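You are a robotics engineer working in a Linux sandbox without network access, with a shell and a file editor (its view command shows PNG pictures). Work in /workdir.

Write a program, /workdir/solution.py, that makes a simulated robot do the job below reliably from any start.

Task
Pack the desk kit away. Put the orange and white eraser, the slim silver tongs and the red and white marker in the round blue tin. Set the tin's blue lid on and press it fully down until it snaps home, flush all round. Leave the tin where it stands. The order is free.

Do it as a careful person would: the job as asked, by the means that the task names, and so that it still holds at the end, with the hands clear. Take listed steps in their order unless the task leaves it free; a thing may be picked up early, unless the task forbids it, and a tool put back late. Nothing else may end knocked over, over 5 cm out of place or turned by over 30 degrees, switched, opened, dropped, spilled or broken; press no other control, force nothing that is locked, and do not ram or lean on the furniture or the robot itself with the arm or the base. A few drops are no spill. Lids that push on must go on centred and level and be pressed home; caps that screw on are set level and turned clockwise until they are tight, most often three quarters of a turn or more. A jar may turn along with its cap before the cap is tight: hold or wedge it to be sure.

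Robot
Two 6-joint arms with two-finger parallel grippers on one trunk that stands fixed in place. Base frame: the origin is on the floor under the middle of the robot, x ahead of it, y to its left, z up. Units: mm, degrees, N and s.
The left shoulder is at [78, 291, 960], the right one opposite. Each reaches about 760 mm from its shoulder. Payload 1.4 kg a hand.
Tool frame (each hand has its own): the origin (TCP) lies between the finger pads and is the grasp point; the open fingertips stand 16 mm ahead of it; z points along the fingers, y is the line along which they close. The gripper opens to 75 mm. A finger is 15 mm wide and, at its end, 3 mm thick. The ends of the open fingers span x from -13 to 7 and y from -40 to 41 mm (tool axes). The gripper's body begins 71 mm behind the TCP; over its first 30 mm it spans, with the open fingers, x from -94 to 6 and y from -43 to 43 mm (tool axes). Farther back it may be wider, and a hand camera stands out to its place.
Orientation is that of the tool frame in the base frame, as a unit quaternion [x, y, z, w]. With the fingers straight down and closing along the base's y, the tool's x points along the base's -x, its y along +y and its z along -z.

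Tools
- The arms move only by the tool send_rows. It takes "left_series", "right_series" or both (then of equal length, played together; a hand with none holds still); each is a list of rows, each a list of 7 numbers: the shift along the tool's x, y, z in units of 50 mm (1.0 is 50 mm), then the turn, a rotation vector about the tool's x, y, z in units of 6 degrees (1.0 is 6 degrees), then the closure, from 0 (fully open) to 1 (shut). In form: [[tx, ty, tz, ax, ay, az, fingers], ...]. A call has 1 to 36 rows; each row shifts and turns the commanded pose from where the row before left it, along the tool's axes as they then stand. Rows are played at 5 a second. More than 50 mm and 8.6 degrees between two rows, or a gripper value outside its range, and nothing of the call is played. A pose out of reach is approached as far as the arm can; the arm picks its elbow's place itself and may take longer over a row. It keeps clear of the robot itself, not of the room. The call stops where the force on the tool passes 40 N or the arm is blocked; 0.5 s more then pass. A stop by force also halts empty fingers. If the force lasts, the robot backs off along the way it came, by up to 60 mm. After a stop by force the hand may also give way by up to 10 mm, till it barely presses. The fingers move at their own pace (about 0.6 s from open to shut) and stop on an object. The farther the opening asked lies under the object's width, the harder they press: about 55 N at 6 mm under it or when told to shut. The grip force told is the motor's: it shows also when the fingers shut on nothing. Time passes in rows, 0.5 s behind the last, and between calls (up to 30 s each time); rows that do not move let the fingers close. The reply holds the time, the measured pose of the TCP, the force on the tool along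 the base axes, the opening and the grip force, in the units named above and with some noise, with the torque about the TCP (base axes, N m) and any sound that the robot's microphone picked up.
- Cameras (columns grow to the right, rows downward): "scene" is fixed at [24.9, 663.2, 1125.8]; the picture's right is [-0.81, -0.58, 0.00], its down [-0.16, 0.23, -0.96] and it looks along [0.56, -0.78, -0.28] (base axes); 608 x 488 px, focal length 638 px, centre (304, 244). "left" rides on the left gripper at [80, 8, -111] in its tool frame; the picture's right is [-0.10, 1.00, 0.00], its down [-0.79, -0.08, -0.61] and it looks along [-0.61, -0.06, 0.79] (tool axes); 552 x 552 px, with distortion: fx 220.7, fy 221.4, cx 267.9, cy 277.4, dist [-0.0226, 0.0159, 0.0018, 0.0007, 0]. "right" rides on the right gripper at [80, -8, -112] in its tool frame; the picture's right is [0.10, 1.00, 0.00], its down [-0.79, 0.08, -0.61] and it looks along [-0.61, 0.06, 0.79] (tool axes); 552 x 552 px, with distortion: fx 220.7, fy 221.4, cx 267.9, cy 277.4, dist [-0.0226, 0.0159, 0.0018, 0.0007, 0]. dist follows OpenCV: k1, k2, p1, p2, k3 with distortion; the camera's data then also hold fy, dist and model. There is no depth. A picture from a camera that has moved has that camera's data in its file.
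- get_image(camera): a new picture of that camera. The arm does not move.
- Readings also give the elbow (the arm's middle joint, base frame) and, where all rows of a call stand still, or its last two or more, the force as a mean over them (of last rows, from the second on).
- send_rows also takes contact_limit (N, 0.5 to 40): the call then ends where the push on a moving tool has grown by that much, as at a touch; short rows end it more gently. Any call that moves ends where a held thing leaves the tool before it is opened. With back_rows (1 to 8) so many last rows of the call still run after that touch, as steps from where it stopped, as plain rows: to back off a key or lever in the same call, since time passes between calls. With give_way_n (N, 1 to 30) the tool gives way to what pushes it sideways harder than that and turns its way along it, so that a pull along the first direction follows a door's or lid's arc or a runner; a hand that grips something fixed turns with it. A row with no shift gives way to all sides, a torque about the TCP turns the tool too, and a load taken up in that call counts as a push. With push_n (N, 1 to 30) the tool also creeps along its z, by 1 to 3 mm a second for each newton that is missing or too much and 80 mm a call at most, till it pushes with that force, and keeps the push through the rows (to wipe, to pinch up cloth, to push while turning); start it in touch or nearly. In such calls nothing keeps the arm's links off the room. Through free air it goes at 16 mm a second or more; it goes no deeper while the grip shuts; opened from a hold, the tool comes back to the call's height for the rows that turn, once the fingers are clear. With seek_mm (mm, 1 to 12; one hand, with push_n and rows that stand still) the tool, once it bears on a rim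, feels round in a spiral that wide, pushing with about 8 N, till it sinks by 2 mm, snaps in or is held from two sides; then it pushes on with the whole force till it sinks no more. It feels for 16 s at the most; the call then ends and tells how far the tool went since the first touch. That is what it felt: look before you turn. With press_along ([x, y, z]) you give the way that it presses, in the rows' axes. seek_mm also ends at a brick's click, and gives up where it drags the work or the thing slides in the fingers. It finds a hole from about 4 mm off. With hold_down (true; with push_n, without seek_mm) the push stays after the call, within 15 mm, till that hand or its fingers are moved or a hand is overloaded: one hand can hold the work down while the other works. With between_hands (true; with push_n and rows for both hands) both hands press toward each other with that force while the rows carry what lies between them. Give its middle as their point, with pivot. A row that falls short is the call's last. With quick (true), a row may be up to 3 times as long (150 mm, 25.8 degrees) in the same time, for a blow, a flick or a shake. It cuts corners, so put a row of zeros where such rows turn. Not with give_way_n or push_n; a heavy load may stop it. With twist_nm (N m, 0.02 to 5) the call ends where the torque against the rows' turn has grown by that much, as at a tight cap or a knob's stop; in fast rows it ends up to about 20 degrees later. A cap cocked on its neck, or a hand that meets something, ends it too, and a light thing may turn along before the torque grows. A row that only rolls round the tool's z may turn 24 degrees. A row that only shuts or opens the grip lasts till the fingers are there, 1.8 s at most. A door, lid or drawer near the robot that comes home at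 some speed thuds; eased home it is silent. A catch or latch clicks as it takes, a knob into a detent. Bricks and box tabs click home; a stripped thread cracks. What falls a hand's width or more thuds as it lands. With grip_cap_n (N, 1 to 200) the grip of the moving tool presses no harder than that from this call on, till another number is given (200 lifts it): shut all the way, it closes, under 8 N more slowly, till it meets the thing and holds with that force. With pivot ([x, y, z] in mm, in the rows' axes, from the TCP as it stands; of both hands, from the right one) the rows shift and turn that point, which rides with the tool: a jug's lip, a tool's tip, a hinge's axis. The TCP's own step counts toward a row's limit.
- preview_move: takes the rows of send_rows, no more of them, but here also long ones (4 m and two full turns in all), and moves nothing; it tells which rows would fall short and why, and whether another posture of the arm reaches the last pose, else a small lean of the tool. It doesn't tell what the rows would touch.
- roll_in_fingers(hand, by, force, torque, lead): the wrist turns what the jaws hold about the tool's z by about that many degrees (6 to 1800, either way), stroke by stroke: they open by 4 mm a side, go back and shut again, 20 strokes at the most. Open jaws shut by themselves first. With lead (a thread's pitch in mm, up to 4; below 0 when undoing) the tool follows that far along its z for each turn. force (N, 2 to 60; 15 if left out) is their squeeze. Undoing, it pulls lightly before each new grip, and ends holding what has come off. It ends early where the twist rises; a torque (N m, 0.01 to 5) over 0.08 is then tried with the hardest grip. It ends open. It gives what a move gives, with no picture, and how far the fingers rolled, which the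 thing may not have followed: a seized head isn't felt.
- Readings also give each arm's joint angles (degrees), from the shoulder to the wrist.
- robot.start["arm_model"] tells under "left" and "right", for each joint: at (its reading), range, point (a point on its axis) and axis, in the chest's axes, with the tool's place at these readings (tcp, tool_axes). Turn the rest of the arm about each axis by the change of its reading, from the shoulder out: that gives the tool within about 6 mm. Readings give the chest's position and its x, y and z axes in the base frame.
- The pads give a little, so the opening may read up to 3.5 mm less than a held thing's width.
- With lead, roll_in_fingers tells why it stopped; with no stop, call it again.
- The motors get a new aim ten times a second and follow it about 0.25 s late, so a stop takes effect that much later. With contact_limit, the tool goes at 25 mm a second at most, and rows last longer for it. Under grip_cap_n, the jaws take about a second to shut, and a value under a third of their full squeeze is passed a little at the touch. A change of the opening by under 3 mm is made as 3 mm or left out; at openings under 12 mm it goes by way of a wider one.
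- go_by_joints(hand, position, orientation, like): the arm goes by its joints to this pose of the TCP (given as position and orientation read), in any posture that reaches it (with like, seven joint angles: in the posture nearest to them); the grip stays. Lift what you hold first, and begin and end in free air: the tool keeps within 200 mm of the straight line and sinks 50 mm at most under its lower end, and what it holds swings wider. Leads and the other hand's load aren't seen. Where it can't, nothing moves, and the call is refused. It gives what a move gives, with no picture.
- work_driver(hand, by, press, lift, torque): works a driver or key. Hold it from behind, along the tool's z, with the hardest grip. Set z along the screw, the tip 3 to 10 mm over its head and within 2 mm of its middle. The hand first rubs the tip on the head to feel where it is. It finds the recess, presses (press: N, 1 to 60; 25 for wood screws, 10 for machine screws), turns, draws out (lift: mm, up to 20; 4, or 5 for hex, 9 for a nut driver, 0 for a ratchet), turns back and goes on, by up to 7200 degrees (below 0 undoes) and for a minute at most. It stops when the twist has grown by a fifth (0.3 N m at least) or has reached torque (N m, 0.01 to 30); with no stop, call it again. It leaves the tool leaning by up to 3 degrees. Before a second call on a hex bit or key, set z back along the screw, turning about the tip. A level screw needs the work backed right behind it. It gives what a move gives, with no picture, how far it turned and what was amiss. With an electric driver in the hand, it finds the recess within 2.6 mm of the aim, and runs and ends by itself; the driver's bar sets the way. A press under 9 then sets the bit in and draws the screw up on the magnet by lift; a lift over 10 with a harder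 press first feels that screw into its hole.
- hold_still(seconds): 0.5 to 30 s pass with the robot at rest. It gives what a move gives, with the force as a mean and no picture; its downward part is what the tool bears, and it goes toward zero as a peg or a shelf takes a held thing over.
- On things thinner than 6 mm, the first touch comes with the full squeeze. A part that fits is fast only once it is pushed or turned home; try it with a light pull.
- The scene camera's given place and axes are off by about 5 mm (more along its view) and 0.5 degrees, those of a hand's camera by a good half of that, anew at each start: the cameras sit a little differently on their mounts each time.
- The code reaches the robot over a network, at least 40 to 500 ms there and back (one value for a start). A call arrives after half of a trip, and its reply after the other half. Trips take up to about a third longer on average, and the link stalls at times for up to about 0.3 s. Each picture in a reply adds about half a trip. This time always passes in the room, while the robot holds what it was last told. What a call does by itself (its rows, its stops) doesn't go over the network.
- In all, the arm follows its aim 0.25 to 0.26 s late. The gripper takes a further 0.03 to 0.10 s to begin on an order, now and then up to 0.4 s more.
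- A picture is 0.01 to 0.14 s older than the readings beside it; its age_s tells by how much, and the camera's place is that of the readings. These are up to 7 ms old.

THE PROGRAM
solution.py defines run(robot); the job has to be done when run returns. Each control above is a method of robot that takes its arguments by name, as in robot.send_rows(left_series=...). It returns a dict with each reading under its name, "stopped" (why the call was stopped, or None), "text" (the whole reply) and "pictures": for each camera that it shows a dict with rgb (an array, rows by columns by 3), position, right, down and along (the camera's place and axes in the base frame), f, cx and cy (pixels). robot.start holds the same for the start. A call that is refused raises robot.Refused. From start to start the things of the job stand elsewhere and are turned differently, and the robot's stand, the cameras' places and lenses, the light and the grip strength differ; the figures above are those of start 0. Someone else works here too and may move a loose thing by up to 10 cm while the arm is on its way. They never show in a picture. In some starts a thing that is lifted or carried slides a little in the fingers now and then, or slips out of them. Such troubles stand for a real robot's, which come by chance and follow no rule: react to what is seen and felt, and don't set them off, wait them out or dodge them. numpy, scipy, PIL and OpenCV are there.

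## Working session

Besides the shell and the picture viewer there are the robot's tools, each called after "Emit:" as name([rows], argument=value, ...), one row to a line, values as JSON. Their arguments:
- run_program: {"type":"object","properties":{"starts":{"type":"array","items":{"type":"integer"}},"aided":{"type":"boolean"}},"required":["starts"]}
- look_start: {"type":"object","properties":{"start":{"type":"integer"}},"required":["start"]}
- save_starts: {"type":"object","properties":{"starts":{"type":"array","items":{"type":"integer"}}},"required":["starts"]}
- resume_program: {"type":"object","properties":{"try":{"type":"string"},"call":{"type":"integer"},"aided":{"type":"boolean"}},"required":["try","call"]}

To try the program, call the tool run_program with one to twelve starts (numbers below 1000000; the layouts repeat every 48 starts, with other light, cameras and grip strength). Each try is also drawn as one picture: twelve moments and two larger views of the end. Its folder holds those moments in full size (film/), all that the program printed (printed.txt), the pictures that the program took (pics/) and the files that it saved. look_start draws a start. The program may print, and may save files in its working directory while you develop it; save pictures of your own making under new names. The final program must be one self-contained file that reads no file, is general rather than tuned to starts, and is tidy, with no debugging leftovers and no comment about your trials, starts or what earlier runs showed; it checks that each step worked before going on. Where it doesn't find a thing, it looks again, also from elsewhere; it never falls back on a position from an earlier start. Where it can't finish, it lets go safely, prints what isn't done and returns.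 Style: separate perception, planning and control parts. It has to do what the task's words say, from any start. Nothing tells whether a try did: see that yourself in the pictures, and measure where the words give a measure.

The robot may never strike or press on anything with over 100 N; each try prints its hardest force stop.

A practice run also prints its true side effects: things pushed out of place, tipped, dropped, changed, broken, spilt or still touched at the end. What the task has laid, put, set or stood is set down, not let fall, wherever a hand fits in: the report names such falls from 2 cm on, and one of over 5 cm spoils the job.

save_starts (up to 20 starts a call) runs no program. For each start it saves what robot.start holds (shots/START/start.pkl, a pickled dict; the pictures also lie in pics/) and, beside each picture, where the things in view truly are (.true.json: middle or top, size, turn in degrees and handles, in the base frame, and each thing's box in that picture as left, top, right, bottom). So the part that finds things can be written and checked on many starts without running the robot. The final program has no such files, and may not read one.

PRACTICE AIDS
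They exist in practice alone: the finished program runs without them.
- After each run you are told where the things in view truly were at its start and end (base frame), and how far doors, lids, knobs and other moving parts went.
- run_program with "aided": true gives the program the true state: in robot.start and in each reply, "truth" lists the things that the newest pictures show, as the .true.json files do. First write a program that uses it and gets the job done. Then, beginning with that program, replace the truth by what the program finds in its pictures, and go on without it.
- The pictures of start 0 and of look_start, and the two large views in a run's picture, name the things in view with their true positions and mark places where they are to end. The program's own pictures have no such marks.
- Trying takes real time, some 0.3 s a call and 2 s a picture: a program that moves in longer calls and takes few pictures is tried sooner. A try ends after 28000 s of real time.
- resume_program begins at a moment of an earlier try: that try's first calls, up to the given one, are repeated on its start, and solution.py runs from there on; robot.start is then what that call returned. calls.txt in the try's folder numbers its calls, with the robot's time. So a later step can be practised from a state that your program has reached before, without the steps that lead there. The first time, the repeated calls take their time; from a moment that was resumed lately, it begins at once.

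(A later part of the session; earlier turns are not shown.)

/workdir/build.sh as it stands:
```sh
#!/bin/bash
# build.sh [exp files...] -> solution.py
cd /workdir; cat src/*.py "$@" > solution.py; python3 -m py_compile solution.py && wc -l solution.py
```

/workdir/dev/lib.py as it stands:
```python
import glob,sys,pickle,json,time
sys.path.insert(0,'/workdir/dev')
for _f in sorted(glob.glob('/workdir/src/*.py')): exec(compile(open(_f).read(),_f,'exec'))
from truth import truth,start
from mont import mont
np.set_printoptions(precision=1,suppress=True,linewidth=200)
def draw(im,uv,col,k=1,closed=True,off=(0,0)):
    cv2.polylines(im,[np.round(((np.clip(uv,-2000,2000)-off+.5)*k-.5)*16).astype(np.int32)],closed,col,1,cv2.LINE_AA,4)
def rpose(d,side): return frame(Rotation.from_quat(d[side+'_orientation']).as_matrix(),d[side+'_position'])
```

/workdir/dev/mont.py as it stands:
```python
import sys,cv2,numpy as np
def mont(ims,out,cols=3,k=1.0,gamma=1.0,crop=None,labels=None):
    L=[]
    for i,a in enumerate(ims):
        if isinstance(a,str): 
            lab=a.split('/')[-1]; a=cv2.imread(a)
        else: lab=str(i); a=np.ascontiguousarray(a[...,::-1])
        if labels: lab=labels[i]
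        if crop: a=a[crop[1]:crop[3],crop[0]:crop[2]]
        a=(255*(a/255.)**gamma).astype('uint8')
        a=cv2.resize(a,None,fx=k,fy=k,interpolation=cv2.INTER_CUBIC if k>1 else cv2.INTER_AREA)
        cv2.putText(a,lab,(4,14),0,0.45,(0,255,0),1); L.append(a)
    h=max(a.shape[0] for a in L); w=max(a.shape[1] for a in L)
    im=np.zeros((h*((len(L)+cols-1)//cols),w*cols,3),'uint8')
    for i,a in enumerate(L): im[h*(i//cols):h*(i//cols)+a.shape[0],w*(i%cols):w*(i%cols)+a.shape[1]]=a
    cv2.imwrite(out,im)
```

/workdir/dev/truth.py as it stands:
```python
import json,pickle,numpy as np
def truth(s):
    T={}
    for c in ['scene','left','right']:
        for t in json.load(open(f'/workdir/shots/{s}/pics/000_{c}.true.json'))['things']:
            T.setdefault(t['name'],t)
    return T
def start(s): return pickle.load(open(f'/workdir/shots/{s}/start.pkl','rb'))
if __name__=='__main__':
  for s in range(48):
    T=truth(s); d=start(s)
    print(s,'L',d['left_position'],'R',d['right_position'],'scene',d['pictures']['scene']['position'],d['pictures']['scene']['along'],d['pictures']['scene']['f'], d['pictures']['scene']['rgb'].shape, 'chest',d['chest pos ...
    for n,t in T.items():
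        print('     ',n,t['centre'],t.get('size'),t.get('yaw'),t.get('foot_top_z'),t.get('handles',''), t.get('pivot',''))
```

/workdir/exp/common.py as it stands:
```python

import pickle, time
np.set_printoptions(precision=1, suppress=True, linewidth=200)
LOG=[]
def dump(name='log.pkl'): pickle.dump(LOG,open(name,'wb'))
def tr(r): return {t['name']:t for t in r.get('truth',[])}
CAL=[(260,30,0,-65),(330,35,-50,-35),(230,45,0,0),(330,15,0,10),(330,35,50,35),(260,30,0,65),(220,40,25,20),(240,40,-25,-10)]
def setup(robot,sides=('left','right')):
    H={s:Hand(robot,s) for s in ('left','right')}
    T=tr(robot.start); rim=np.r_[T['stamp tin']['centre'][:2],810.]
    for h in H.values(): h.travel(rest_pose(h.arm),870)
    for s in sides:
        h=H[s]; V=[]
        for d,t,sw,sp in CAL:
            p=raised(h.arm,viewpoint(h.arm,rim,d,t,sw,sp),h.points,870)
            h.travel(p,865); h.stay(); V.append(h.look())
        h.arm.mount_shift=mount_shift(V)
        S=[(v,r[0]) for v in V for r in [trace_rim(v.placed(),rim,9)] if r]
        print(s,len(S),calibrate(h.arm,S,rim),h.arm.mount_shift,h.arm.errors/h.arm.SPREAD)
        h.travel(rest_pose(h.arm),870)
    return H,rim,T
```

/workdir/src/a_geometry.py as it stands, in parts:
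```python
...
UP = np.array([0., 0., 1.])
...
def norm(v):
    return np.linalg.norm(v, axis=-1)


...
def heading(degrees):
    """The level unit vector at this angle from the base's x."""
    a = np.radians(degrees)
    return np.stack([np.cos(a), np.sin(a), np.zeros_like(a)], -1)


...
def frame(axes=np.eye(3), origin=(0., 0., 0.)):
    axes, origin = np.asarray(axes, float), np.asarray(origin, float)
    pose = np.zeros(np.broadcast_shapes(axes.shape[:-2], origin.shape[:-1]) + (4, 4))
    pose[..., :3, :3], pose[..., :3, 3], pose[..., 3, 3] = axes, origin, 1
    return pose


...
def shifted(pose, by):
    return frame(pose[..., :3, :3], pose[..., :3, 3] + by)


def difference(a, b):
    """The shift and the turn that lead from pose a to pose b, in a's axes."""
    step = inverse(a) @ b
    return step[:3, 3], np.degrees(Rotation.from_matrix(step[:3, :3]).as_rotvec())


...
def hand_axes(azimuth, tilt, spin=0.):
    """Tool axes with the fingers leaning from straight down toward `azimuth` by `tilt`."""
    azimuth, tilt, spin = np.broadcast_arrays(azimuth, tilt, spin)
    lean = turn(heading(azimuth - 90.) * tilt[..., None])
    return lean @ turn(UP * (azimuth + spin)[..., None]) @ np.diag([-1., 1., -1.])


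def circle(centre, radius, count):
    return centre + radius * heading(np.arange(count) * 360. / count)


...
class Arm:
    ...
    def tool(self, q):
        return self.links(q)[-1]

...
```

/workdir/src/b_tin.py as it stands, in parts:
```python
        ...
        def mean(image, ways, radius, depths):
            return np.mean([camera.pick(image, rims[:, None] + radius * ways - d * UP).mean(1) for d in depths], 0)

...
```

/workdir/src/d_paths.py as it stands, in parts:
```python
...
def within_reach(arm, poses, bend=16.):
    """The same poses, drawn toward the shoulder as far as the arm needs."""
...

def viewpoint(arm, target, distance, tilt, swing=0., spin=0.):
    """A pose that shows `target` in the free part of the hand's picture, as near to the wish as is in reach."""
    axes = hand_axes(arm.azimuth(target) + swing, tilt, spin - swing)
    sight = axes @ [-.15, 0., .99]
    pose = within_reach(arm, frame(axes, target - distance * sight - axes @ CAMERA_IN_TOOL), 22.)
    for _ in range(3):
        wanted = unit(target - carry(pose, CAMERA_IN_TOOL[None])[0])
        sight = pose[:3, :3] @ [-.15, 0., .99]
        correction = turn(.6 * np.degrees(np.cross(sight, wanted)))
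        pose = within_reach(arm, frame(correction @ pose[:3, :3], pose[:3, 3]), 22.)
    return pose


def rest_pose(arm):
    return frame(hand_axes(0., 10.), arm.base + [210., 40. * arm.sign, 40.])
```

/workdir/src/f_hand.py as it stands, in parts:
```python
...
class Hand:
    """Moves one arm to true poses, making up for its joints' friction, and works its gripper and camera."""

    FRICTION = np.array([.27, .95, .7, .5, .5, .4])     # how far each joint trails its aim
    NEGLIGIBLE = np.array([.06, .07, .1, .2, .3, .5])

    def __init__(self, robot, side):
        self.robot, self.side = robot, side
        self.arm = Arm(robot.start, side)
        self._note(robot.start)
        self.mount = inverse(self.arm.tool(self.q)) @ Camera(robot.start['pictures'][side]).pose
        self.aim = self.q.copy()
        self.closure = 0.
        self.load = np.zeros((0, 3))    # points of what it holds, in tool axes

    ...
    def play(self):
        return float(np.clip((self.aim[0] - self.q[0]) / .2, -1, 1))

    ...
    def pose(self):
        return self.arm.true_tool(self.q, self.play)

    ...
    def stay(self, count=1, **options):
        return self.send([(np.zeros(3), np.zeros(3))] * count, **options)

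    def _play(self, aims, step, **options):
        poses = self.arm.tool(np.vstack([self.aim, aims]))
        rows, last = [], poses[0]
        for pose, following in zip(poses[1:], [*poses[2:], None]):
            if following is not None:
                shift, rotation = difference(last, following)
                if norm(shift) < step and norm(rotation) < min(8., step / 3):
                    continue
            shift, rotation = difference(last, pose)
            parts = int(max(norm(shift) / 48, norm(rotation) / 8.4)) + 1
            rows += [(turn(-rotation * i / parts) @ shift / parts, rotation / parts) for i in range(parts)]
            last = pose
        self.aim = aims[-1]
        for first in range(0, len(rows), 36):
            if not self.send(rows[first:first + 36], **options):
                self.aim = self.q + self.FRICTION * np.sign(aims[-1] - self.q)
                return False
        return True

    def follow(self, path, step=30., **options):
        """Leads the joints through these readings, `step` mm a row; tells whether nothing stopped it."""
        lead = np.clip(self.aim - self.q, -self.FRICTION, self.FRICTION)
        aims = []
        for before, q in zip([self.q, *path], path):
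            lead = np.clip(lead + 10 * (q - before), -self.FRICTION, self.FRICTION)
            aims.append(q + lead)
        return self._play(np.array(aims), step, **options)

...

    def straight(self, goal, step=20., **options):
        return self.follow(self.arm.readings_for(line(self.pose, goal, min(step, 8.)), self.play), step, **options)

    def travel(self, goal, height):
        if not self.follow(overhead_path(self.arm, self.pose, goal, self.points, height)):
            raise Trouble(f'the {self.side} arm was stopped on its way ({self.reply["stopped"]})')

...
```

```bash
cd /workdir; head -75 runs/007_start13/printed.txt | grep -v -E '^(right_|chest|left_(el|or|to|op|fi))' | cut -c1-200; cat runs/007_start13/calls.txt | sed -n '40,50p' | cut -c1-220
```

```text
left 8 [0.3 0.3 0.7 0.5 0.3 0.3 0.3 0.6] [-1.4  2.6  4.1] [-0.5 -0.1  0.9 -0.1 -1.   1.4  0.3  0.3  0.5  0.2  0.  -0.7  0.3  0.8  0.3  1.  -0.8  0.7 -0.7  0.  -0.4 -0.1  0.5]
opening 30.2
-- [480.3 300.1 781.5] [ 1.6 48.1 82.7 44.1 92.1 -2.1]
travel miss [ 0.8 -0.7  2.7] [ 0.3  0.4  0.9 -0.6  0.4  0.4]
  settle [ 2.9 -1.   4.6] [0.3, -1.09, 0.24, 0.05, 0.35, 0.47]
  settle [-2.2 -1.  -2.3] [0.38, -1.28, 0.34, -0.29, 0.36, 0.5]
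  settle [-1.9 -0.3 -1.7] [0.37, -1.05, 0.63, -0.21, 0.35, 0.42]
  settle [ 3.8 -0.2  1.8] [0.33, 0.58, 0.46, -0.11, 0.35, 0.46]
down -25 [2.9 0.3 4. ] gap 10.938395242553042 [-0.9, 0.0, 1.2]
down -8 [ 3.1 -0.8  3.7] gap 3.2068178383190116 [1.5, 0.7, -0.2]
  push [ 3.2 -0.7  0.9] gap 2.0 [-2.3, 0.7, 4.1] [-2.64, 0.21, 3.32]
  push [ 3.2 -0.4 -2.9] gap 1.8 [-2.3, 0.1, 4.7] [-1.55, 0.28, 5.28]
  push [ 3.2 -0.3 -6.7] gap 1.6 [-4.2, 0.6, 7.0] [-3.82, 0.46, 6.93]
  push [  3.2   0.3 -10.4] gap 1.3 [-2.6, 1.2, 9.1] [-2.73, 0.7, 8.89]
  push [  3.2   0.  -14.2] gap 1.1 [-5.7, 0.7, 9.7] [-5.11, 0.59, 10.18]
  push [  3.1   0.1 -18. ] gap 0.9 [-5.9, 0.5, 11.5] [-5.72, 0.62, 11.92]
  push [  3.   -0.2 -21.9] gap 0.8 [-4.5, 0.6, 12.5] [-5.09, 0.66, 13.17]
up [-2.1 -1.9 -2.3] [0.08, -1.0, -0.01, -0.02, 0.08, -0.18]
up [-1.  -2.2 -0.4] [0.01, -1.14, -0.27, 0.28, 0.03, -0.01]
-- [539.6 275.  780.6] [  4.8  36.8 116.8 -18.9  93.2  -2. ]
travel miss [3.6 2.  2.8] [-0.1  0.9  0.  -0.1 -0.   0. ]
  settle [1.6 0.5 1.6] [-0.27, 0.88, -0.75, 0.35, -0.44, -0.02]
  settle [-0.3  0.1 -0.3] [-0.19, -0.79, -0.73, 0.44, -0.39, 0.05]
  settle [-0.3  0.1 -0.3] [-0.19, -0.79, -0.73, 0.44, -0.39, 0.05]
  settle [-0.3  0.1 -0.3] [-0.19, -0.79, -0.73, 0.44, -0.39, 0.05]
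down -25 [4.1 1.1 4.1] gap 10.752353332700523 [-2.3, 1.2, 3.2]
down -8 [-0.1  0.4  1. ] gap 5.940600849124962 [-5.0, -0.5, 3.8]
False gap 3.7891579164238465 time: 71.3
left_position: [540.7, 269.8, 741.9]
left_wrist_force: [-2.4, 0.5, 1.5]
left_joint angles: [4.8, 43.5, 0.0, 116.8, -25.9, 93.1, -2.0]
left joints allow a turn about the tool's z of: [120.0, -120.0]
stopped in row 3 (left hand): the force on the tool changed by as much as was asked; the commanded pose now lies on the row's line, as far along as the tool got
  after gap 3.9 [-3.1, 0.21, 1.14]
up [ 1.8 -4.5 -3.3] [0.49, -0.1, -0.31, -0.06, 0.57, 0.07]
up [-0.3 -4.8 -5.1] [0.35, -0.21, -0.52, -0.25, 0.08, 0.02]
-- [620.3 300.1 781.9] [ 1.4 57.2 68.4 24.1 92.6 -2.2]
travel miss [ 2.5 -0.5  1.5] [ 0.4  1.2 -0.1 -0.2  0.8  0.2]
  settle [ 2.7 -0.5  3.4] [0.41, 0.85, -0.43, -0.2, 0.66, 0.3]
  settle [ 3.7 -0.9  3.3] [0.49, -0.8, 0.01, -0.53, 0.78, 0.23]
  settle [ 0.6 -0.1 -1.7] [0.49, -0.27, -1.32, 0.02, 0.75, 0.19]
  settle [-1.5 -0.7 -4.2] [0.61, 1.27, -1.36, 0.48, 0.93, 0.27]
down -25 [ 4.  -1.7  1.5] gap 13.433918857157096 [-2.4, 0.7, 2.6]
down -8 [-0.5 -1.9 -0. ] gap 7.031003215264377 [-11.1, -0.1, 2.2]
  push [-1.  -0.7 -2.2] gap 5.1 [-5.7, 0.0, 1.8] [-6.04, 0.32, 1.36]
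  push [-1.4 -1.4 -4.1] gap 3.0 [-6.4, -0.1, 3.0] [-6.6, 0.33, 3.13]
  push [-1.4 -0.9 -7.9] gap 2.8 [-7.4, -0.3, 4.4] [-7.32, 0.12, 4.34]
  push [ -1.1  -1.  -11.6] gap 2.5 [-6.9, 0.6, 5.3] [-8.42, 0.34, 5.85]
  push [ -1.2  -1.  -15.3] gap 2.2 [-10.9, 0.1, 6.6] [-10.03, 0.3, 7.74]
  push [ -1.2  -1.2 -19.1] gap 2.0 [-8.4, -0.3, 9.3] [-8.52, 0.31, 8.45]
  push [ -1.1  -0.8 -23. ] gap 1.9 [-6.3, 0.6, 9.3] [-6.06, 0.4, 9.82]
up [-1.9 -2.  -4.7] [0.17, -0.61, -0.34, 0.17, 0.24, 0.13]
up [ 1.6 -4.3 -1.3] [0.21, -0.29, -1.67, 0.94, 0.08, -0.3]
-- [700.3 300.1 780.6] [ 1.4 66.5 57.3 10.8 92.9 -2.3]
travel miss [ 4.3 -1.5  1.6] [ 0.5  1.7 -1.   0.1  0.8  0.1]
  settle [3.  1.3 6.2] [0.39, 1.41, -1.51, 0.56, 0.6, -0.02]
  settle [-2.4 -2.9 -4.3] [0.15, -0.94, -0.27, -0.56, 0.84, 0.11]
  settle [ 0.8 -2.3  1.2] [0.42, -0.92, 0.34, -0.46, 0.73, 0.1]
  settle [-3.3 -0.4 -4.3] [0.51, -0.82, -0.29, -0.15, 0.92, 0.07]
down -25 [ 2.7 -1.4  1.3] gap 13.640637624428678 [-7.9, 0.0, 4.4]
40 51.2 s send_rows
41 52.3 s send_rows
42 53.1 s send_rows
43 54.3 s send_rows
44 55.0 s send_rows
45 56.2 s send_rows
46 57.0 s send_rows
47 58.1 s send_rows
48 58.9 s send_rows
49 60.0 s send_rows
50 61.6 s send_rows
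```

```bash
cd /workdir; cat > exp/e2.py <<'E'
def run(robot):
    H={s:Hand(robot,s) for s in ('left','right')}; rng=np.random.default_rng(0)
    for h in H.values(): h.travel(rest_pose(h.arm),870)
    h=H['left']
    for k,(r,az,tilt) in enumerate([(560,-20,30),(660,-20,48)]):
        p=h.arm.base*[1,1,0]+r*heading(az); p[2]=880
        P=frame(hand_axes(az,tilt),p); h.travel(P,850); LOG.append(('t',h.aim.copy(),h.q.copy()))
        for rep in range(4):
            way=(-1)**rep*np.array([1,1,-1,1,1,1])*([1,1,1,1,1,1] if k==0 else [1,1,-1,-1,1,1])
            for i in range(14):
                h._play((h.aim+way*h.FRICTION*(.25 if rep<2 else .3))[None],30); LOG.append(('s',h.aim.copy(),h.q.copy()))
            h.stay(10); LOG.append(('w',h.aim.copy(),h.q.copy()))
    dump()
E
./build.sh exp/common.py exp/e2.py
```

```text
673 solution.py
```

Emit:
run_program(starts=[13,3], aided=true)

```text
start 13: the program ran to its end; ended at 118 s after 124 calls; force stops 0; side effects: none; picture: runs/008_start13/film.png
truly, at the start (base frame, mm): eraser middle [434.0, 45.0, 731.0], turned -104.0 degrees; stamp tin middle [570.0, 68.0, 767.0], turned 180.0 degrees; stamp tongs middle [439.0, 170.0, 726.0], turned -14.0 degrees; marker pen middle [606.0, 227.0, 734.0], turned 16.0 degrees; lid middle [520.0, -172.0, 742.0], turned 180.0 degrees; stamp tongs leg middle [437.0, 160.0, 731.0], turned to -0.0 degrees (shut 0.0, open 4.0); hole punch lever middle [590.0, 78.0, 787.0], turned to -0.0 degrees (shut 0.0, open 16.0); hole punch middle [590.0, 68.0, 748.0], turned 180.0 degrees
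truly, at the end (base frame, mm): eraser middle [434.0, 45.0, 731.0], turned -104.0 degrees; stamp tin middle [570.0, 68.0, 767.0], turned 180.0 degrees; stamp tongs middle [439.0, 170.0, 726.0], turned -14.0 degrees; marker pen middle [606.0, 227.0, 734.0], turned 16.0 degrees; lid middle [520.0, -172.0, 742.0], turned 180.0 degrees; hole punch lever middle [590.0, 78.0, 787.0], turned to -0.0 degrees (shut 0.0, open 16.0); hole punch middle [590.0, 68.0, 748.0], turned 180.0 degrees; rubber stamp middle [770.0, -132.0, 764.0], turned 180.0 degrees; stamp tongs leg middle [437.0, 160.0, 731.0], turned to -0.0 degrees (shut 0.0, open 4.0)
truly, parts that move: stamp tongs leg turns from 0 (shut) to 4 (open) degrees: -0 at the start, -0 to -0 on the way, -0 at the end; hole punch lever turns from 0 (shut) to 16 (open) degrees: -0 at the start, -0 to -0 on the way, -0 at the end

start 3: the program ran to its end; ended at 131 s after 124 calls; force stops 0; side effects: none; picture: runs/008_start3/film.png
truly, at the start (base frame, mm): eraser middle [471.0, -76.0, 731.0], turned 83.0 degrees; stamp tin middle [620.0, -90.0, 767.0], turned 180.0 degrees; stamp tongs middle [601.0, 61.0, 726.0], turned -111.0 degrees; marker pen middle [645.0, 186.0, 734.0], turned -47.0 degrees; lid middle [570.0, -330.0, 742.0], turned 180.0 degrees; stamp tongs leg middle [591.0, 64.0, 731.0], turned to -0.0 degrees (shut 0.0, open 4.0); hole punch lever middle [640.0, -80.0, 787.0], turned to -0.0 degrees (shut 0.0, open 16.0); hole punch middle [640.0, -90.0, 748.0], turned 180.0 degrees
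truly, at the end (base frame, mm): eraser middle [471.0, -76.0, 731.0], turned 83.0 degrees; stamp tin middle [620.0, -90.0, 767.0], turned 180.0 degrees; stamp tongs middle [601.0, 61.0, 726.0], turned -111.0 degrees; marker pen middle [645.0, 186.0, 734.0], turned -47.0 degrees; lid middle [570.0, -330.0, 742.0], turned 180.0 degrees; stamp tongs leg middle [591.0, 64.0, 731.0], turned to -0.0 degrees (shut 0.0, open 4.0); hole punch lever middle [640.0, -80.0, 787.0], turned to -0.0 degrees (shut 0.0, open 16.0); hole punch middle [640.0, -90.0, 748.0], turned 180.0 degrees; rubber stamp middle [820.0, -290.0, 764.0], turned 180.0 degrees
truly, parts that move: stamp tongs leg turns from 0 (shut) to 4 (open) degrees: -0 at the start, -0 to -0 on the way, -0 at the end; hole punch lever turns from 0 (shut) to 16 (open) degrees: -0 at the start, -0 to -0 on the way, -0 at the end
```

```bash
cd /workdir/dev; cat > plot.py <<'E'
import cv2,numpy as np
def plots(panels,out,cols=3,W=520,H=260):
    im=np.full((H*((len(panels)+cols-1)//cols),W*cols,3),255,'uint8'); C=[(200,0,0),(0,0,220),(0,150,0),(0,150,200),(150,0,150)]
    for k,(title,curves) in enumerate(panels):
        X=np.concatenate([np.asarray(c[0],float) for c in curves]); Y=np.concatenate([np.asarray(c[1],float) for c in curves]); ox,oy=W*(k%cols),H*(k//cols)
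        for j,(x,y) in enumerate(curves):
            u=np.c_[ox+30+(np.asarray(x)-X.min())/(np.ptp(X)+1e-9)*(W-40),oy+H-15-(np.asarray(y)-Y.min())/(np.ptp(Y)+1e-9)*(H-35)].astype(np.int32)
            cv2.polylines(im,[u],False,C[j%5],1,cv2.LINE_AA)
            for p in u: cv2.circle(im,tuple(map(int,p)),2,C[j%5],-1)
        cv2.putText(im,f'{title} x[{X.min():.1f},{X.max():.1f}] y[{Y.min():.2f},{Y.max():.2f}]',(ox+5,oy+13),0,.45,(0,0,0),1)
    cv2.imwrite(out,im)
E
cat > t24.py <<'E'
from lib import *; from plot import plots
P=[]
for s in (13,3):
    L=pickle.load(open(f'../runs/008_start{s}/log.pkl','rb')); n=len(L)//2
    for j in range(6):
        cs=[]
        for part in (L[:n],L[n:]):
            A=np.array([l[1][j] for l in part]); Q=np.array([l[2][j] for l in part]); cs.append((A-A[0],Q-A[0]))
        P.append((f's{s} J{j+1}',cs))
plots(P,'z.png',3,480,230)
E
python3 t24.py
```

```text
(no output)
```

View /workdir/dev/z.png

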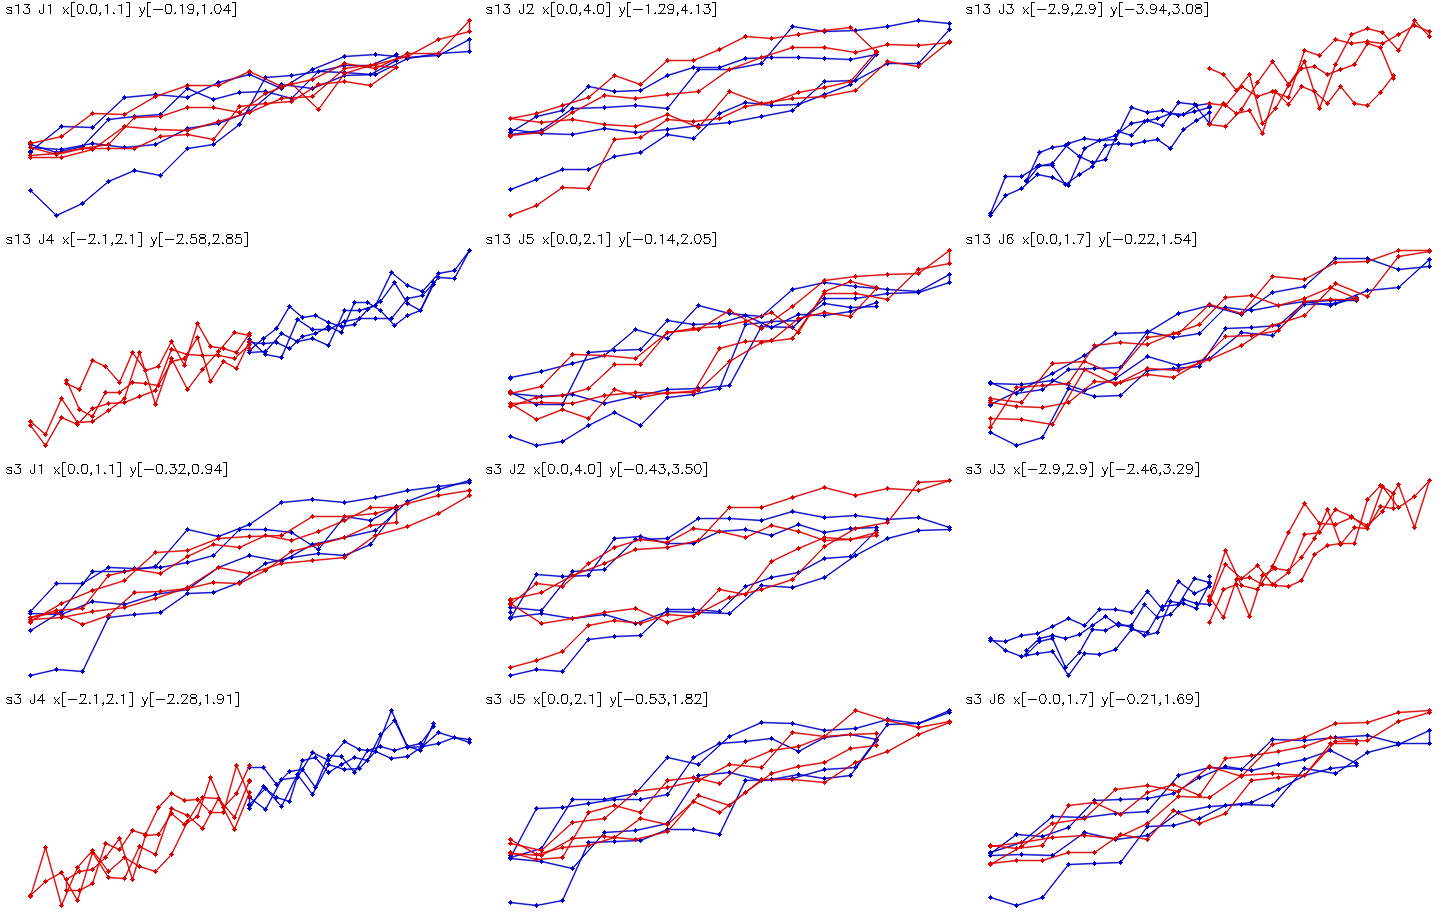

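```bash
cd /workdir/dev; cat > t25.py <<'E'
from lib import *
np.set_printoptions(precision=2)
def sim(A,q0,F,k,b):
    lag=np.clip(A[0]-q0-b,-F,F); out=[A[0]-lag-b]
    for da,a in zip(np.diff(A),A[1:]):
        lag=np.clip(lag+(1-k)*da,-F,F); out.append(a-lag-b)
    return np.array(out)
for j in range(6):
    o=[]
    for s in (13,3):
        L=pickle.load(open(f'../runs/008_start{s}/log.pkl','rb')); n=len(L)//2
        for part in (L[:n],L[n:]):
            A=np.array([l[1][j] for l in part]); Q=np.array([l[2][j] for l in part])
            r=least_squares(lambda x:(sim(A,Q[0],*x)-Q)[8:],[.4,.3,0],bounds=([0,0,-2],[2,.9,2])); o.append(np.r_[r.x,r.fun.std()])
    print(j+1,*o)
E
python3 t25.py
cd ../src; python3 - <<'E'
s=open('f_hand.py').read()
a=s.index('    def follow('); b=s.index('    def straight(')
s=s[:a]+'''    def _lead_for(self, move):
        self.lead = np.clip(self.lead + self.STICKING * move, -self.FRICTION, self.FRICTION)
        return self.lead

    def follow(self, path, step=30., **options):
        """Leads the joints through these readings, `step` mm a row; tells whether nothing stopped it."""
        aims = [q + self.droop + self._lead_for(q - before) for before, q in zip([self.q, *path], path)]
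        return self._play(np.array(aims), step, **options)

    def miss(self, goal):
        return goal[:3, 3] - self.pose[:3, 3]

    def settle(self, goal, within=1.5, tries=5):
        """Corrects what friction and load have left of the way to a pose in free air."""
        for _ in range(tries):
            if norm(self.miss(goal)) < within:
                break
            move = joint_step(self.arm, self.q, *difference(self.pose, goal))
            before = self.lead
            if not self._play((self.aim + .85 * move + self._lead_for(move) - before)[None], 30.):
                return
        self.droop += .7 * (self.aim - self.q - self.lead - self.droop)

'''+s[b:]
s=s.replace('''    FRICTION = np.array([.27, .95, .7, .5, .5, .4])     # how far each joint trails its aim
    NEGLIGIBLE = np.array([.06, .07, .1, .2, .3, .5])
''','''    FRICTION = np.array([.13, .65, .35, .22, .25, .17])     # how far each joint trails its aim
    STICKING = np.array([1.5, 3., 1.5, 1.5, 1.5, 1.])       # how fast that turns round with the joint
''')
s=s.replace('''        self.aim = self.q.copy()
''','''        self.aim = self.q.copy()        # the commanded joint angles
        self.lead = np.zeros(6)         # the part of aim - q that friction takes
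        self.droop = np.zeros(6)        # the part that stays whichever way a joint turns
''')
s=s.replace("return float(np.clip((self.aim[0] - self.q[0]) / .2, -1, 1))","return self.lead[0] / self.FRICTION[0]")
s=s.replace("self.aim = self.q + self.FRICTION * np.sign(aims[-1] - self.q)","self.aim = self.q + self.droop")
open('f_hand.py','w').write(s)
s=open('d_paths.py').read()
s=s.replace('''def viewpoint(''','''def joint_step(arm, q, shift, rotation):
    """The small joint move that best gives this shift and turn of the tool, the shift above all."""
    effects = np.array([np.concatenate(difference(arm.tool(q), arm.tool(q + .1 * e))) / .1 for e in np.eye(6)]).T
    weights = np.array([1., 1., 1., .8, .8, .8])
    return np.linalg.lstsq(np.vstack([weights[:, None] * effects, .8 * np.eye(6)]),
                           np.r_[weights * np.r_[shift, rotation], np.zeros(6)], rcond=None)[0]


def viewpoint(''')
open('d_paths.py','w').write(s)
E
cd ..; cat > exp/e3.py <<'E'
def run(robot):
    H={s:Hand(robot,s) for s in ('left','right')}; rng=np.random.default_rng(0)
    for h in H.values(): h.travel(rest_pose(h.arm),870)
    h=H['left']; M=[]
    for k in range(12):
        r=rng.uniform(450,670); az=rng.uniform(-30,0); tilt=rng.uniform(40,50)
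        p=h.arm.base*[1,1,0]+r*heading(az); p[2]=910
        P=within_reach(h.arm,frame(hand_axes(az+rng.uniform(-30,30),tilt),p),10); h.travel(P,850); m=[h.miss(P)]
        for i in range(5): h.settle(P,1,1); m.append(h.miss(P))
        P=shifted(P,-40*UP); h.straight(P,10); m.append(h.miss(P))
        M.append(m); print(h.q,norm(np.array(m)),h.droop)
    M=np.array(M); print(M.mean(0).T); print(M.std(0).T)
E
./build.sh exp/common.py exp/e3.py
```

```text
1 [ 0.36  0.63 -0.21  0.08] [ 0.37  0.51 -0.15  0.06] [ 0.37  0.68 -0.16  0.1 ] [ 0.34  0.65 -0.08  0.08]
2 [ 0.7   0.   -0.29  0.28] [ 0.73  0.   -0.39  0.38] [0.99 0.   0.08 0.21] [ 0.83  0.   -0.07  0.19]
3 [0.13 0.   0.09 0.45] [0.09 0.9  0.38 0.71] [ 0.46  0.16 -0.43  0.33] [ 0.    0.76 -0.04  0.52]
4 [ 0.08  0.24 -0.07  0.34] [ 0.    0.9  -0.26  0.48] [0.22 0.59 0.21 0.26] [ 0.    0.9  -0.08  0.39]
5 [ 0.33  0.3  -0.06  0.15] [ 0.23  0.43 -0.05  0.12] [0.28 0.12 0.04 0.17] [0.21 0.17 0.12 0.11]
6 [0.21 0.5  0.02 0.08] [0.16 0.26 0.05 0.1 ] [ 0.23  0.36 -0.05  0.07] [ 0.15  0.59 -0.13  0.09]
681 solution.py
```

Emit:
run_program(starts=[13,3], aided=true)

```text
start 13: the program ran to its end; ended at 86 s after 70 calls; force stops 0; side effects: none; picture: runs/009_start13/film.png
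truly, at the start (base frame, mm): eraser middle [434.0, 45.0, 731.0], turned -104.0 degrees; stamp tin middle [570.0, 68.0, 767.0], turned 180.0 degrees; stamp tongs middle [439.0, 170.0, 726.0], turned -14.0 degrees; marker pen middle [606.0, 227.0, 734.0], turned 16.0 degrees; lid middle [520.0, -172.0, 742.0], turned 180.0 degrees; stamp tongs leg middle [437.0, 160.0, 731.0], turned to -0.0 degrees (shut 0.0, open 4.0); hole punch lever middle [590.0, 78.0, 787.0], turned to -0.0 degrees (shut 0.0, open 16.0); hole punch middle [590.0, 68.0, 748.0], turned 180.0 degrees
truly, at the end (base frame, mm): eraser middle [434.0, 45.0, 731.0], turned -104.0 degrees; stamp tin middle [570.0, 68.0, 767.0], turned 180.0 degrees; stamp tongs middle [439.0, 170.0, 726.0], turned -14.0 degrees; marker pen middle [606.0, 227.0, 734.0], turned 16.0 degrees; lid middle [520.0, -172.0, 742.0], turned 180.0 degrees; hole punch lever middle [590.0, 78.0, 787.0], turned to -0.0 degrees (shut 0.0, open 16.0); stamp tongs leg middle [437.0, 160.0, 731.0], turned to -0.0 degrees (shut 0.0, open 4.0); hole punch middle [590.0, 68.0, 748.0], turned 180.0 degrees
truly, parts that move: stamp tongs leg turns from 0 (shut) to 4 (open) degrees: -0 at the start, -0 to -0 on the way, -0 at the end; hole punch lever turns from 0 (shut) to 16 (open) degrees: -0 at the start, -0 to -0 on the way, -0 at the end
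[ 18.3  53.6  57.3  33.3  69.5 -26.2] [2.6 1.5 1.  1.  1.  1.  2.9] [ 0.1 -0.1  0.2 -0.2 -0.2 -0.1]
[  4.9  56.4  55.4  23.8 101.1  11.2] [3.6 3.1 8.  2.3 2.3 3.9 2.5] [-0.2 -0.1  0.1  0.1 -0.2 -0.2]
[ -3.5  43.3  79.4  14.5  64.6 -25.2] [1.5 1.1 2.3 0.9 0.9 0.9 3.8] [ 0.  -0.3 -0.  -0.3  0.2  0.1]
[ 26.1  59.5  49.7  25.3  73.6 -15.5] [5.4 2.8 6.1 8.3 6.3 2.9 4.1] [ 0.3 -0.7  0.9 -0.8 -0.   0.1]
[13.  63.5 41.9 32.3 86.4 -3.9] [ 5.1  2.3  1.7  1.2  6.4 20.4  6.4] [-0.   0.4  1.  -0.3 -0.1  0. ]
[ 28.5  19.  119.6  -4.5  98.1   7.7] [10.1  3.2  1.7  2.   0.6  0.6  2.8] [ 0.3  0.   0.1 -0.   0.1 -0.1]
[ 23.9  46.   76.7  13.1 115.8  23.8] [6.8 0.4 0.4 0.4 0.4 0.4 2.7] [-0.2  0.2  0.  -0.  -0.1  0.1]
[ 9.5 47.1 73.1 13.  84.4 -5.4] [4.6 1.8 3.6 2.9 1.2 0.9 1.7] [ 0.  -0.3  0.6 -0.3  0.1  0.1]
[  5.8  23.9 111.    1.1  80.  -10. ] [2.5 2.6 1.1 1.  1.  0.8 2.2] [-0.2  0.1  0.  -0.2  0.2  0.1]
[ 1.6 36.7 92.9  1.9 82.  -6.7] [1.5 1.8 1.7 0.8 0.8 0.8 1.4] [-0.1 -0.2 -0.   0.6 -0.1 -0. ]
[18.7 41.9 81.6 10.7 82.2 -8. ] [1.9 0.4 0.4 0.4 0.4 0.4 3. ] [-0.1 -0.4  0.5 -0.5  0.2  0.1]
[ 4.6 35.8 90.5 11.6 95.6  6.3] [1.2 2.4 2.5 2.3 1.  1.7 0.5] [-0.1 -0.1  0.1 -0.3 -0.1 -0. ]
[[ 0.5 -0.   0.3 -0.4  0.4 -0.5  0.9]
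 [ 0.3 -0.2 -0.1  0.1 -0.3 -0.2 -0.1]
 [ 0.  -0.1  1.3 -0.8  0.9 -1.6 -0.1]]
[[1.7 1.1 1.3 1.1 1.  1.5 0.9]
 [2.9 1.  1.  0.7 0.8 0.5 1.3]
 [3.1 1.6 2.7 2.3 2.3 5.6 2.6]]

start 3: the program ran to its end; ended at 87 s after 63 calls; force stops 0; side effects: none; picture: runs/009_start3/film.png
truly, at the start (base frame, mm): eraser middle [471.0, -76.0, 731.0], turned 83.0 degrees; stamp tin middle [620.0, -90.0, 767.0], turned 180.0 degrees; stamp tongs middle [601.0, 61.0, 726.0], turned -111.0 degrees; marker pen middle [645.0, 186.0, 734.0], turned -47.0 degrees; lid middle [570.0, -330.0, 742.0], turned 180.0 degrees; stamp tongs leg middle [591.0, 64.0, 731.0], turned to -0.0 degrees (shut 0.0, open 4.0); hole punch lever middle [640.0, -80.0, 787.0], turned to -0.0 degrees (shut 0.0, open 16.0); hole punch middle [640.0, -90.0, 748.0], turned 180.0 degrees
truly, at the end (base frame, mm): eraser middle [471.0, -76.0, 731.0], turned 83.0 degrees; stamp tin middle [620.0, -90.0, 767.0], turned 180.0 degrees; stamp tongs middle [601.0, 61.0, 726.0], turned -111.0 degrees; marker pen middle [645.0, 186.0, 734.0], turned -47.0 degrees; lid middle [570.0, -330.0, 742.0], turned 180.0 degrees; stamp tongs leg middle [591.0, 64.0, 731.0], turned to -0.0 degrees (shut 0.0, open 4.0); hole punch lever middle [640.0, -80.0, 787.0], turned to -0.0 degrees (shut 0.0, open 16.0); hole punch middle [640.0, -90.0, 748.0], turned 180.0 degrees
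truly, parts that move: stamp tongs leg turns from 0 (shut) to 4 (open) degrees: -0 at the start, -0 to -0 on the way, -0 at the end; hole punch lever turns from 0 (shut) to 16 (open) degrees: -0 at the start, -0 to -0 on the way, -0 at the end
[ 17.9  53.4  56.7  34.   69.4 -26.2] [3.1 1.1 4.1 1.7 3.9 5.5 5. ] [ 0.  -0.2 -0.3  0.2 -0.1 -0. ]
[  5.1  56.2  55.3  23.6 101.6  11.4] [3.3 2.1 2.7 6.3 4.1 1.3 4.1] [ 0.1 -0.3 -0.1  0.3 -0.  -0.1]
[ -3.7  43.4  78.8  15.5  64.4 -25.6] [2.1 0.9 0.9 0.9 0.9 0.9 3.5] [-0.  -0.1 -0.3  0.1 -0.   0. ]
[ 25.8  59.9  49.5  25.7  73.6 -16. ] [3.1 1.2 1.9 6.9 3.2 3.4 1. ] [ 0.1 -0.2 -0.5  0.3 -0.1 -0.1]
[12.9 64.7 38.5 34.5 86.2 -3.9] [ 5.9  5.6  3.5  1.5 10.5  9.7  1.3] [ 0.   0.2 -1.3  0.7 -0.2 -0.1]
[ 28.7  18.9 119.2  -3.9  98.1   7.6] [6.1 0.6 0.6 0.6 0.6 0.6 1.3] [ 0.1 -0.  -0.2  0.1  0.1 -0.1]
[ 23.9  45.9  76.1  13.4 115.5  23.7] [3.9 1.1 1.4 2.3 0.4 0.4 1.4] [-0.1  0.   0.1 -0.3  0.  -0. ]
[ 9.1 47.2 72.3 13.4 84.1 -5.4] [3.4 2.7 0.8 0.8 0.8 0.8 5.7] [-0.   0.  -0.8  0.6  0.1 -0.1]
[  5.7  23.7 110.9   1.3  80.2  -9.7] [3.4 1.3 0.9 0.9 0.9 0.9 1.3] [ 0.1 -0.3 -0.   0.1  0.2  0.2]
[ 1.4 36.5 93.4  1.2 82.2 -6.7] [1.2 3.4 4.6 3.3 3.1 3.3 1.8] [ 0.1 -0.2 -0.1  0.3  0.1  0.1]
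[18.5 42.1 81.4 11.4 81.6 -8.1] [1.1 0.9 0.9 0.9 0.9 0.9 2.5] [-0.1 -0.  -0.3  0.6  0.1 -0.3]
[ 4.4 35.8 89.9 12.7 96.   6.4] [1.5 0.7 0.7 0.7 0.7 0.7 2.4] [-0.  -0.2 -0.3  0.7  0.2 -0. ]
[[-0.9  0.1 -0.1  0.8 -0.3  0.5  0.4]
 [ 0.8 -0.1  0.1  0.1  0.5  0.  -0.2]
 [-1.3  0.3  0.3  1.4 -2.   1.1 -1.9]]
[[1.5 1.3 1.  0.7 0.7 1.1 1. ]
 [1.5 0.5 0.5 0.7 0.9 0.6 0.4]
 [2.2 1.8 2.  2.5 2.9 3.1 2.1]]
```

```bash
cd /workdir/src; python3 - <<'E'
s=open('f_hand.py').read()
s=s.replace('''            move = joint_step(self.arm, self.q, *difference(self.pose, goal))
            before = self.lead
            if not self._play((self.aim + .85 * move + self._lead_for(move) - before)[None], 30.):
                return
        self.droop += .7 * (self.aim - self.q - self.lead - self.droop)
''','''            move, before = joint_step(self.arm, self.q, self.pose, goal), self.q
            if not self._play((self.aim + 1.15 * move)[None], 30.):
                return
            self._lead_for(self.q - before)
        self.droop += .5 * (self.aim - self.q - self.lead - self.droop)
''')
s=s.replace("if norm(self.miss(goal)) < within:","if norm(self.miss(goal) * [1, 1, .6]) < within:")
s=s.replace("[.13, .65, .35, .22, .25, .17]","[.15, .75, .4, .22, .25, .17]").replace("[1.5, 3., 1.5, 1.5, 1.5, 1.]","[1., 4., 2., 1.5, 2., 1.]")
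open('f_hand.py','w').write(s)
s=open('d_paths.py').read()
a=s.index('def joint_step'); b=s.index('def viewpoint')
s=s[:a]+'''def joint_step(arm, q, pose, goal):
    """A small joint move from the pose toward the goal. It spares the shoulder, which sticks and jumps."""
    def change(a, b):
        return np.r_[(b - a)[:3, 3] * [1, 1, .7], .7 * difference(a, b)[1]]

    effects = np.array([change(arm.tool(q), arm.tool(q + .1 * e)) / .1 for e in np.eye(6)]).T
    return np.linalg.lstsq(np.vstack([effects, np.diag([2., 7., 1.5, .6, .6, .3])]),
                           np.r_[change(pose, goal), np.zeros(6)], rcond=None)[0]


'''+s[b:]
open('d_paths.py','w').write(s)
E
cd ..; sed -i 's/h.settle(P,1,1)/h.settle(P,.8,1)/; s/print(h.q,norm(np.array(m)),h.droop)/print(norm(np.array(m)),h.droop,difference(h.pose,P)[1])/' exp/e3.py;  ./build.sh exp/common.py exp/e3.py
```

```text
683 solution.py
```

Emit:
run_program(starts=[3], aided=true)

```text
start 3: the program ran to its end; ended at 88 s after 64 calls; force stops 0; side effects: none; picture: runs/010_start3/film.png
truly, at the start (base frame, mm): eraser middle [471.0, -76.0, 731.0], turned 83.0 degrees; stamp tin middle [620.0, -90.0, 767.0], turned 180.0 degrees; stamp tongs middle [601.0, 61.0, 726.0], turned -111.0 degrees; marker pen middle [645.0, 186.0, 734.0], turned -47.0 degrees; lid middle [570.0, -330.0, 742.0], turned 180.0 degrees; stamp tongs leg middle [591.0, 64.0, 731.0], turned to -0.0 degrees (shut 0.0, open 4.0); hole punch lever middle [640.0, -80.0, 787.0], turned to -0.0 degrees (shut 0.0, open 16.0); hole punch middle [640.0, -90.0, 748.0], turned 180.0 degrees
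truly, at the end (base frame, mm): eraser middle [471.0, -76.0, 731.0], turned 83.0 degrees; stamp tin middle [620.0, -90.0, 767.0], turned 180.0 degrees; stamp tongs middle [601.0, 61.0, 726.0], turned -111.0 degrees; marker pen middle [645.0, 186.0, 734.0], turned -47.0 degrees; lid middle [570.0, -330.0, 742.0], turned 180.0 degrees; stamp tongs leg middle [591.0, 64.0, 731.0], turned to -0.0 degrees (shut 0.0, open 4.0); hole punch lever middle [640.0, -80.0, 787.0], turned to -0.0 degrees (shut 0.0, open 16.0); hole punch middle [640.0, -90.0, 748.0], turned 180.0 degrees
truly, parts that move: stamp tongs leg turns from 0 (shut) to 4 (open) degrees: -0 at the start, -0 to -0 on the way, -0 at the end; hole punch lever turns from 0 (shut) to 16 (open) degrees: -0 at the start, -0 to -0 on the way, -0 at the end
[3.8 1.4 5.8 5.3 8.1 1.7 0.7] [-0.1 -0.1 -0.2 -0.  -0.4 -0.1] [-0.1  0.2 -0.1]
[2.4 1.  0.9 0.9 0.9 0.9 2.3] [ 0.2 -0.5  0.  -0.   0.3 -0.3] [ 0.5 -0.   0.1]
[2.1 1.7 1.2 0.8 0.8 0.8 2.9] [ 0.1 -0.1 -0.3 -0.2  0.4 -0.1] [ 0.2  0.2 -0.3]
[5.2 4.4 1.8 3.2 1.5 2.3 4. ] [ 0.  -0.4 -0.3  0.   0.3 -0.1] [ 0.2  0.5 -0.1]
[ 4.  11.7 18.   1.9 10.5  4.9  4.8] [ 0.  -0.7 -0.2  0.2 -0.1 -0.2] [-0.1 -0.2  0.1]
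[6.4 3.2 1.4 1.4 2.6 0.9 3.2] [ 0.1  0.2 -0.1 -0.1  0.1 -0.1] [ 0.1 -0.4 -0.1]
[1.9 1.1 0.8 0.8 0.8 0.8 1.8] [ 0.   0.3 -0.4  0.2  0.4  0. ] [ 0.3 -0.2 -0. ]
[3.4 1.7 1.  1.  1.  1.  3. ] [-0.   0.3 -1.3  0.8 -0.1 -0.2] [-0.   0.1 -0.1]
[4.8 1.  0.8 0.8 0.8 0.8 3.7] [-0.1  0.1 -0.4  0.6 -0.2  0.1] [-0.2 -0.9  0.2]
[3.9 0.9 0.9 0.9 0.9 0.9 0.6] [-0.1  0.1 -0.6  0.3 -0.1 -0.3] [ 0.1 -0.1 -0.1]
[2.6 1.2 0.9 0.7 0.7 0.7 2.2] [ 0.1  0.  -0.8  0.8  0.  -0. ] [-0.2 -0.1  0.1]
[3.2 2.5 1.4 0.7 0.7 0.7 1.8] [-0.   0.1 -0.2  0.   0.  -0.3] [ 0.  -0.3 -0.2]
[[-0.7  0.2  0.1  0.1  0.4 -0.1  0.5]
 [ 0.5  0.1 -0.  -0.1 -0.1 -0.1 -0.5]
 [-1.2  0.7 -1.  -0.8  1.3  0.6 -0.6]]
[[1.8 0.9 1.6 0.8 1.2 0.6 1.2]
 [1.3 0.8 0.4 0.5 0.6 0.4 0.7]
 [2.8 3.7 5.2 1.6 3.5 1.5 2.3]]
```

```bash
cd /workdir; cat > exp/e4.py <<'E'
def run(robot):
    np.set_printoptions(precision=2)
    H={s:Hand(robot,s) for s in ('left','right')}
    for h in H.values(): h.travel(rest_pose(h.arm),870)
    h=H['left']; q=np.array([12.9,64.7,38.5,34.5,86.2,-3.9]); P=h.arm.tool(q); h.travel(P,850)
    def show(t): print(t,'aim',h.aim[1:4],'read',np.array(h.reply['left_joint angles'])[[1,3,4]],'miss',h.miss(P),'F',h.reply['left_wrist_force'],h.reply['time'],h.reply['text'].split('\n')[-1][:60] if 'chest' not in h.reply['text'].split('\n')[-1] else '')
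    show('arrive')
    for i in range(5): h.stay(1); show('stay')
    for i in range(7): h.settle(P,.3,1); show('settle'); h.stay(1); show('  stay')
E
./build.sh exp/common.py exp/e4.py
```

```text
680 solution.py
```

Emit:
run_program(starts=[3], aided=true)

```text
start 3: the program ran to its end; ended at 26 s after 22 calls; force stops 0; side effects: none; picture: runs/011_start3/film.png
truly, at the start (base frame, mm): eraser middle [471.0, -76.0, 731.0], turned 83.0 degrees; stamp tin middle [620.0, -90.0, 767.0], turned 180.0 degrees; stamp tongs middle [601.0, 61.0, 726.0], turned -111.0 degrees; marker pen middle [645.0, 186.0, 734.0], turned -47.0 degrees; lid middle [570.0, -330.0, 742.0], turned 180.0 degrees; stamp tongs leg middle [591.0, 64.0, 731.0], turned to -0.0 degrees (shut 0.0, open 4.0); hole punch lever middle [640.0, -80.0, 787.0], turned to -0.0 degrees (shut 0.0, open 16.0); hole punch middle [640.0, -90.0, 748.0], turned 180.0 degrees
truly, at the end (base frame, mm): eraser middle [471.0, -76.0, 731.0], turned 83.0 degrees; stamp tin middle [620.0, -90.0, 767.0], turned 180.0 degrees; stamp tongs middle [601.0, 61.0, 726.0], turned -111.0 degrees; marker pen middle [645.0, 186.0, 734.0], turned -47.0 degrees; lid middle [570.0, -330.0, 742.0], turned 180.0 degrees; stamp tongs leg middle [591.0, 64.0, 731.0], turned to -0.0 degrees (shut 0.0, open 4.0); hole punch lever middle [640.0, -80.0, 787.0], turned to -0.0 degrees (shut 0.0, open 16.0); hole punch middle [640.0, -90.0, 748.0], turned 180.0 degrees
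truly, parts that move: stamp tongs leg turns from 0 (shut) to 4 (open) degrees: -0 at the start, -0 to -0 on the way, -0 at the end; hole punch lever turns from 0 (shut) to 16 (open) degrees: -0 at the start, -0 to -0 on the way, -0 at the end
arrive aim [65.45 38.1  34.28] read [63.9 39.7 34. ] miss [ 0.72 -2.12 -1.39] F [0.6, 0.1, 0.0] 9.4 
stay aim [65.45 38.1  34.28] read [64.  39.6 34. ] miss [ 0.42 -1.92 -1.39] F [-2.9, 1.0, 0.2] 10.5 
stay aim [65.45 38.1  34.28] read [64.  39.6 34. ] miss [ 0.42 -1.82 -1.39] F [-2.3, 0.4, 0.5] 11.3 
stay aim [65.45 38.1  34.28] read [64.  39.6 34. ] miss [ 0.42 -1.82 -1.29] F [-2.9, 1.3, 1.7] 12.2 
stay aim [65.45 38.1  34.28] read [64.  39.6 34. ] miss [ 0.42 -1.82 -1.29] F [-2.4, 1.0, 0.7] 13.1 
stay aim [65.45 38.1  34.28] read [64.  39.6 33.9] miss [ 0.42 -1.72 -1.19] F [-2.1, 1.3, 1.7] 13.9 
settle aim [65.48 38.36 33.8 ] read [64.4 39.5 33.9] miss [0.82 0.78 1.41] F [-15.0, 4.5, -0.6] 14.8 
  stay aim [65.48 38.36 33.8 ] read [64.3 39.5 33.9] miss [0.82 0.88 1.21] F [-8.9, 3.6, 0.1] 15.7 
settle aim [65.47 38.2  33.78] read [64.5 38.9 33.9] miss [-0.71  1.08 -0.59] F [-7.9, 3.5, -0.4] 16.6 
  stay aim [65.47 38.2  33.78] read [64.5 38.9 33.9] miss [-0.81  1.18 -0.59] F [-7.5, 1.4, -1.3] 17.4 
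settle aim [65.47 38.2  34.12] read [64.6 39.1 33.7] miss [-0.79  1.17  1.01] F [3.4, 0.3, 1.4] 18.3 
  stay aim [65.47 38.2  34.12] read [64.6 39.1 33.7] miss [-0.79  1.17  1.21] F [2.5, -0.7, 1.4] 19.2 
settle aim [65.43 37.9  34.73] read [64.6 39.6 33.7] miss [ 0.75 -0.47  4.71] F [5.5, -0.8, 0.5] 20.0 
  stay aim [65.43 37.9  34.73] read [64.6 39.6 33.7] miss [ 0.85 -0.47  4.91] F [4.2, -0.4, 0.6] 20.9 
settle aim [65.35 37.18 35.12] read [64.5 38.7 34.5] miss [ 0.56 -0.15 -0.49] F [5.9, -1.2, 0.6] 21.8 
  stay aim [65.35 37.18 35.12] read [64.5 38.7 34.6] miss [ 0.66  0.05 -0.19] F [-2.4, 0.5, -0.3] 22.6 
settle aim [65.36 37.26 34.87] read [64.5 38.7 34.5] miss [ 0.68  0.04 -0.19] F [-6.9, 1.0, -1.1] 23.5 
  stay aim [65.36 37.26 34.87] read [64.5 38.7 34.5] miss [ 0.58  0.04 -0.29] F [-6.3, 0.7, -0.6] 24.4 
settle aim [65.38 37.35 34.62] read [64.9 37.8 34.1] miss [-3.47  0.76 -2.79] F [10.9, -1.6, -0.6] 25.3 
  stay aim [65.38 37.35 34.62] read [64.9 38.1 34.1] miss [-2.37  0.66 -0.59] F [2.9, -1.2, 0.8] 26.1
```

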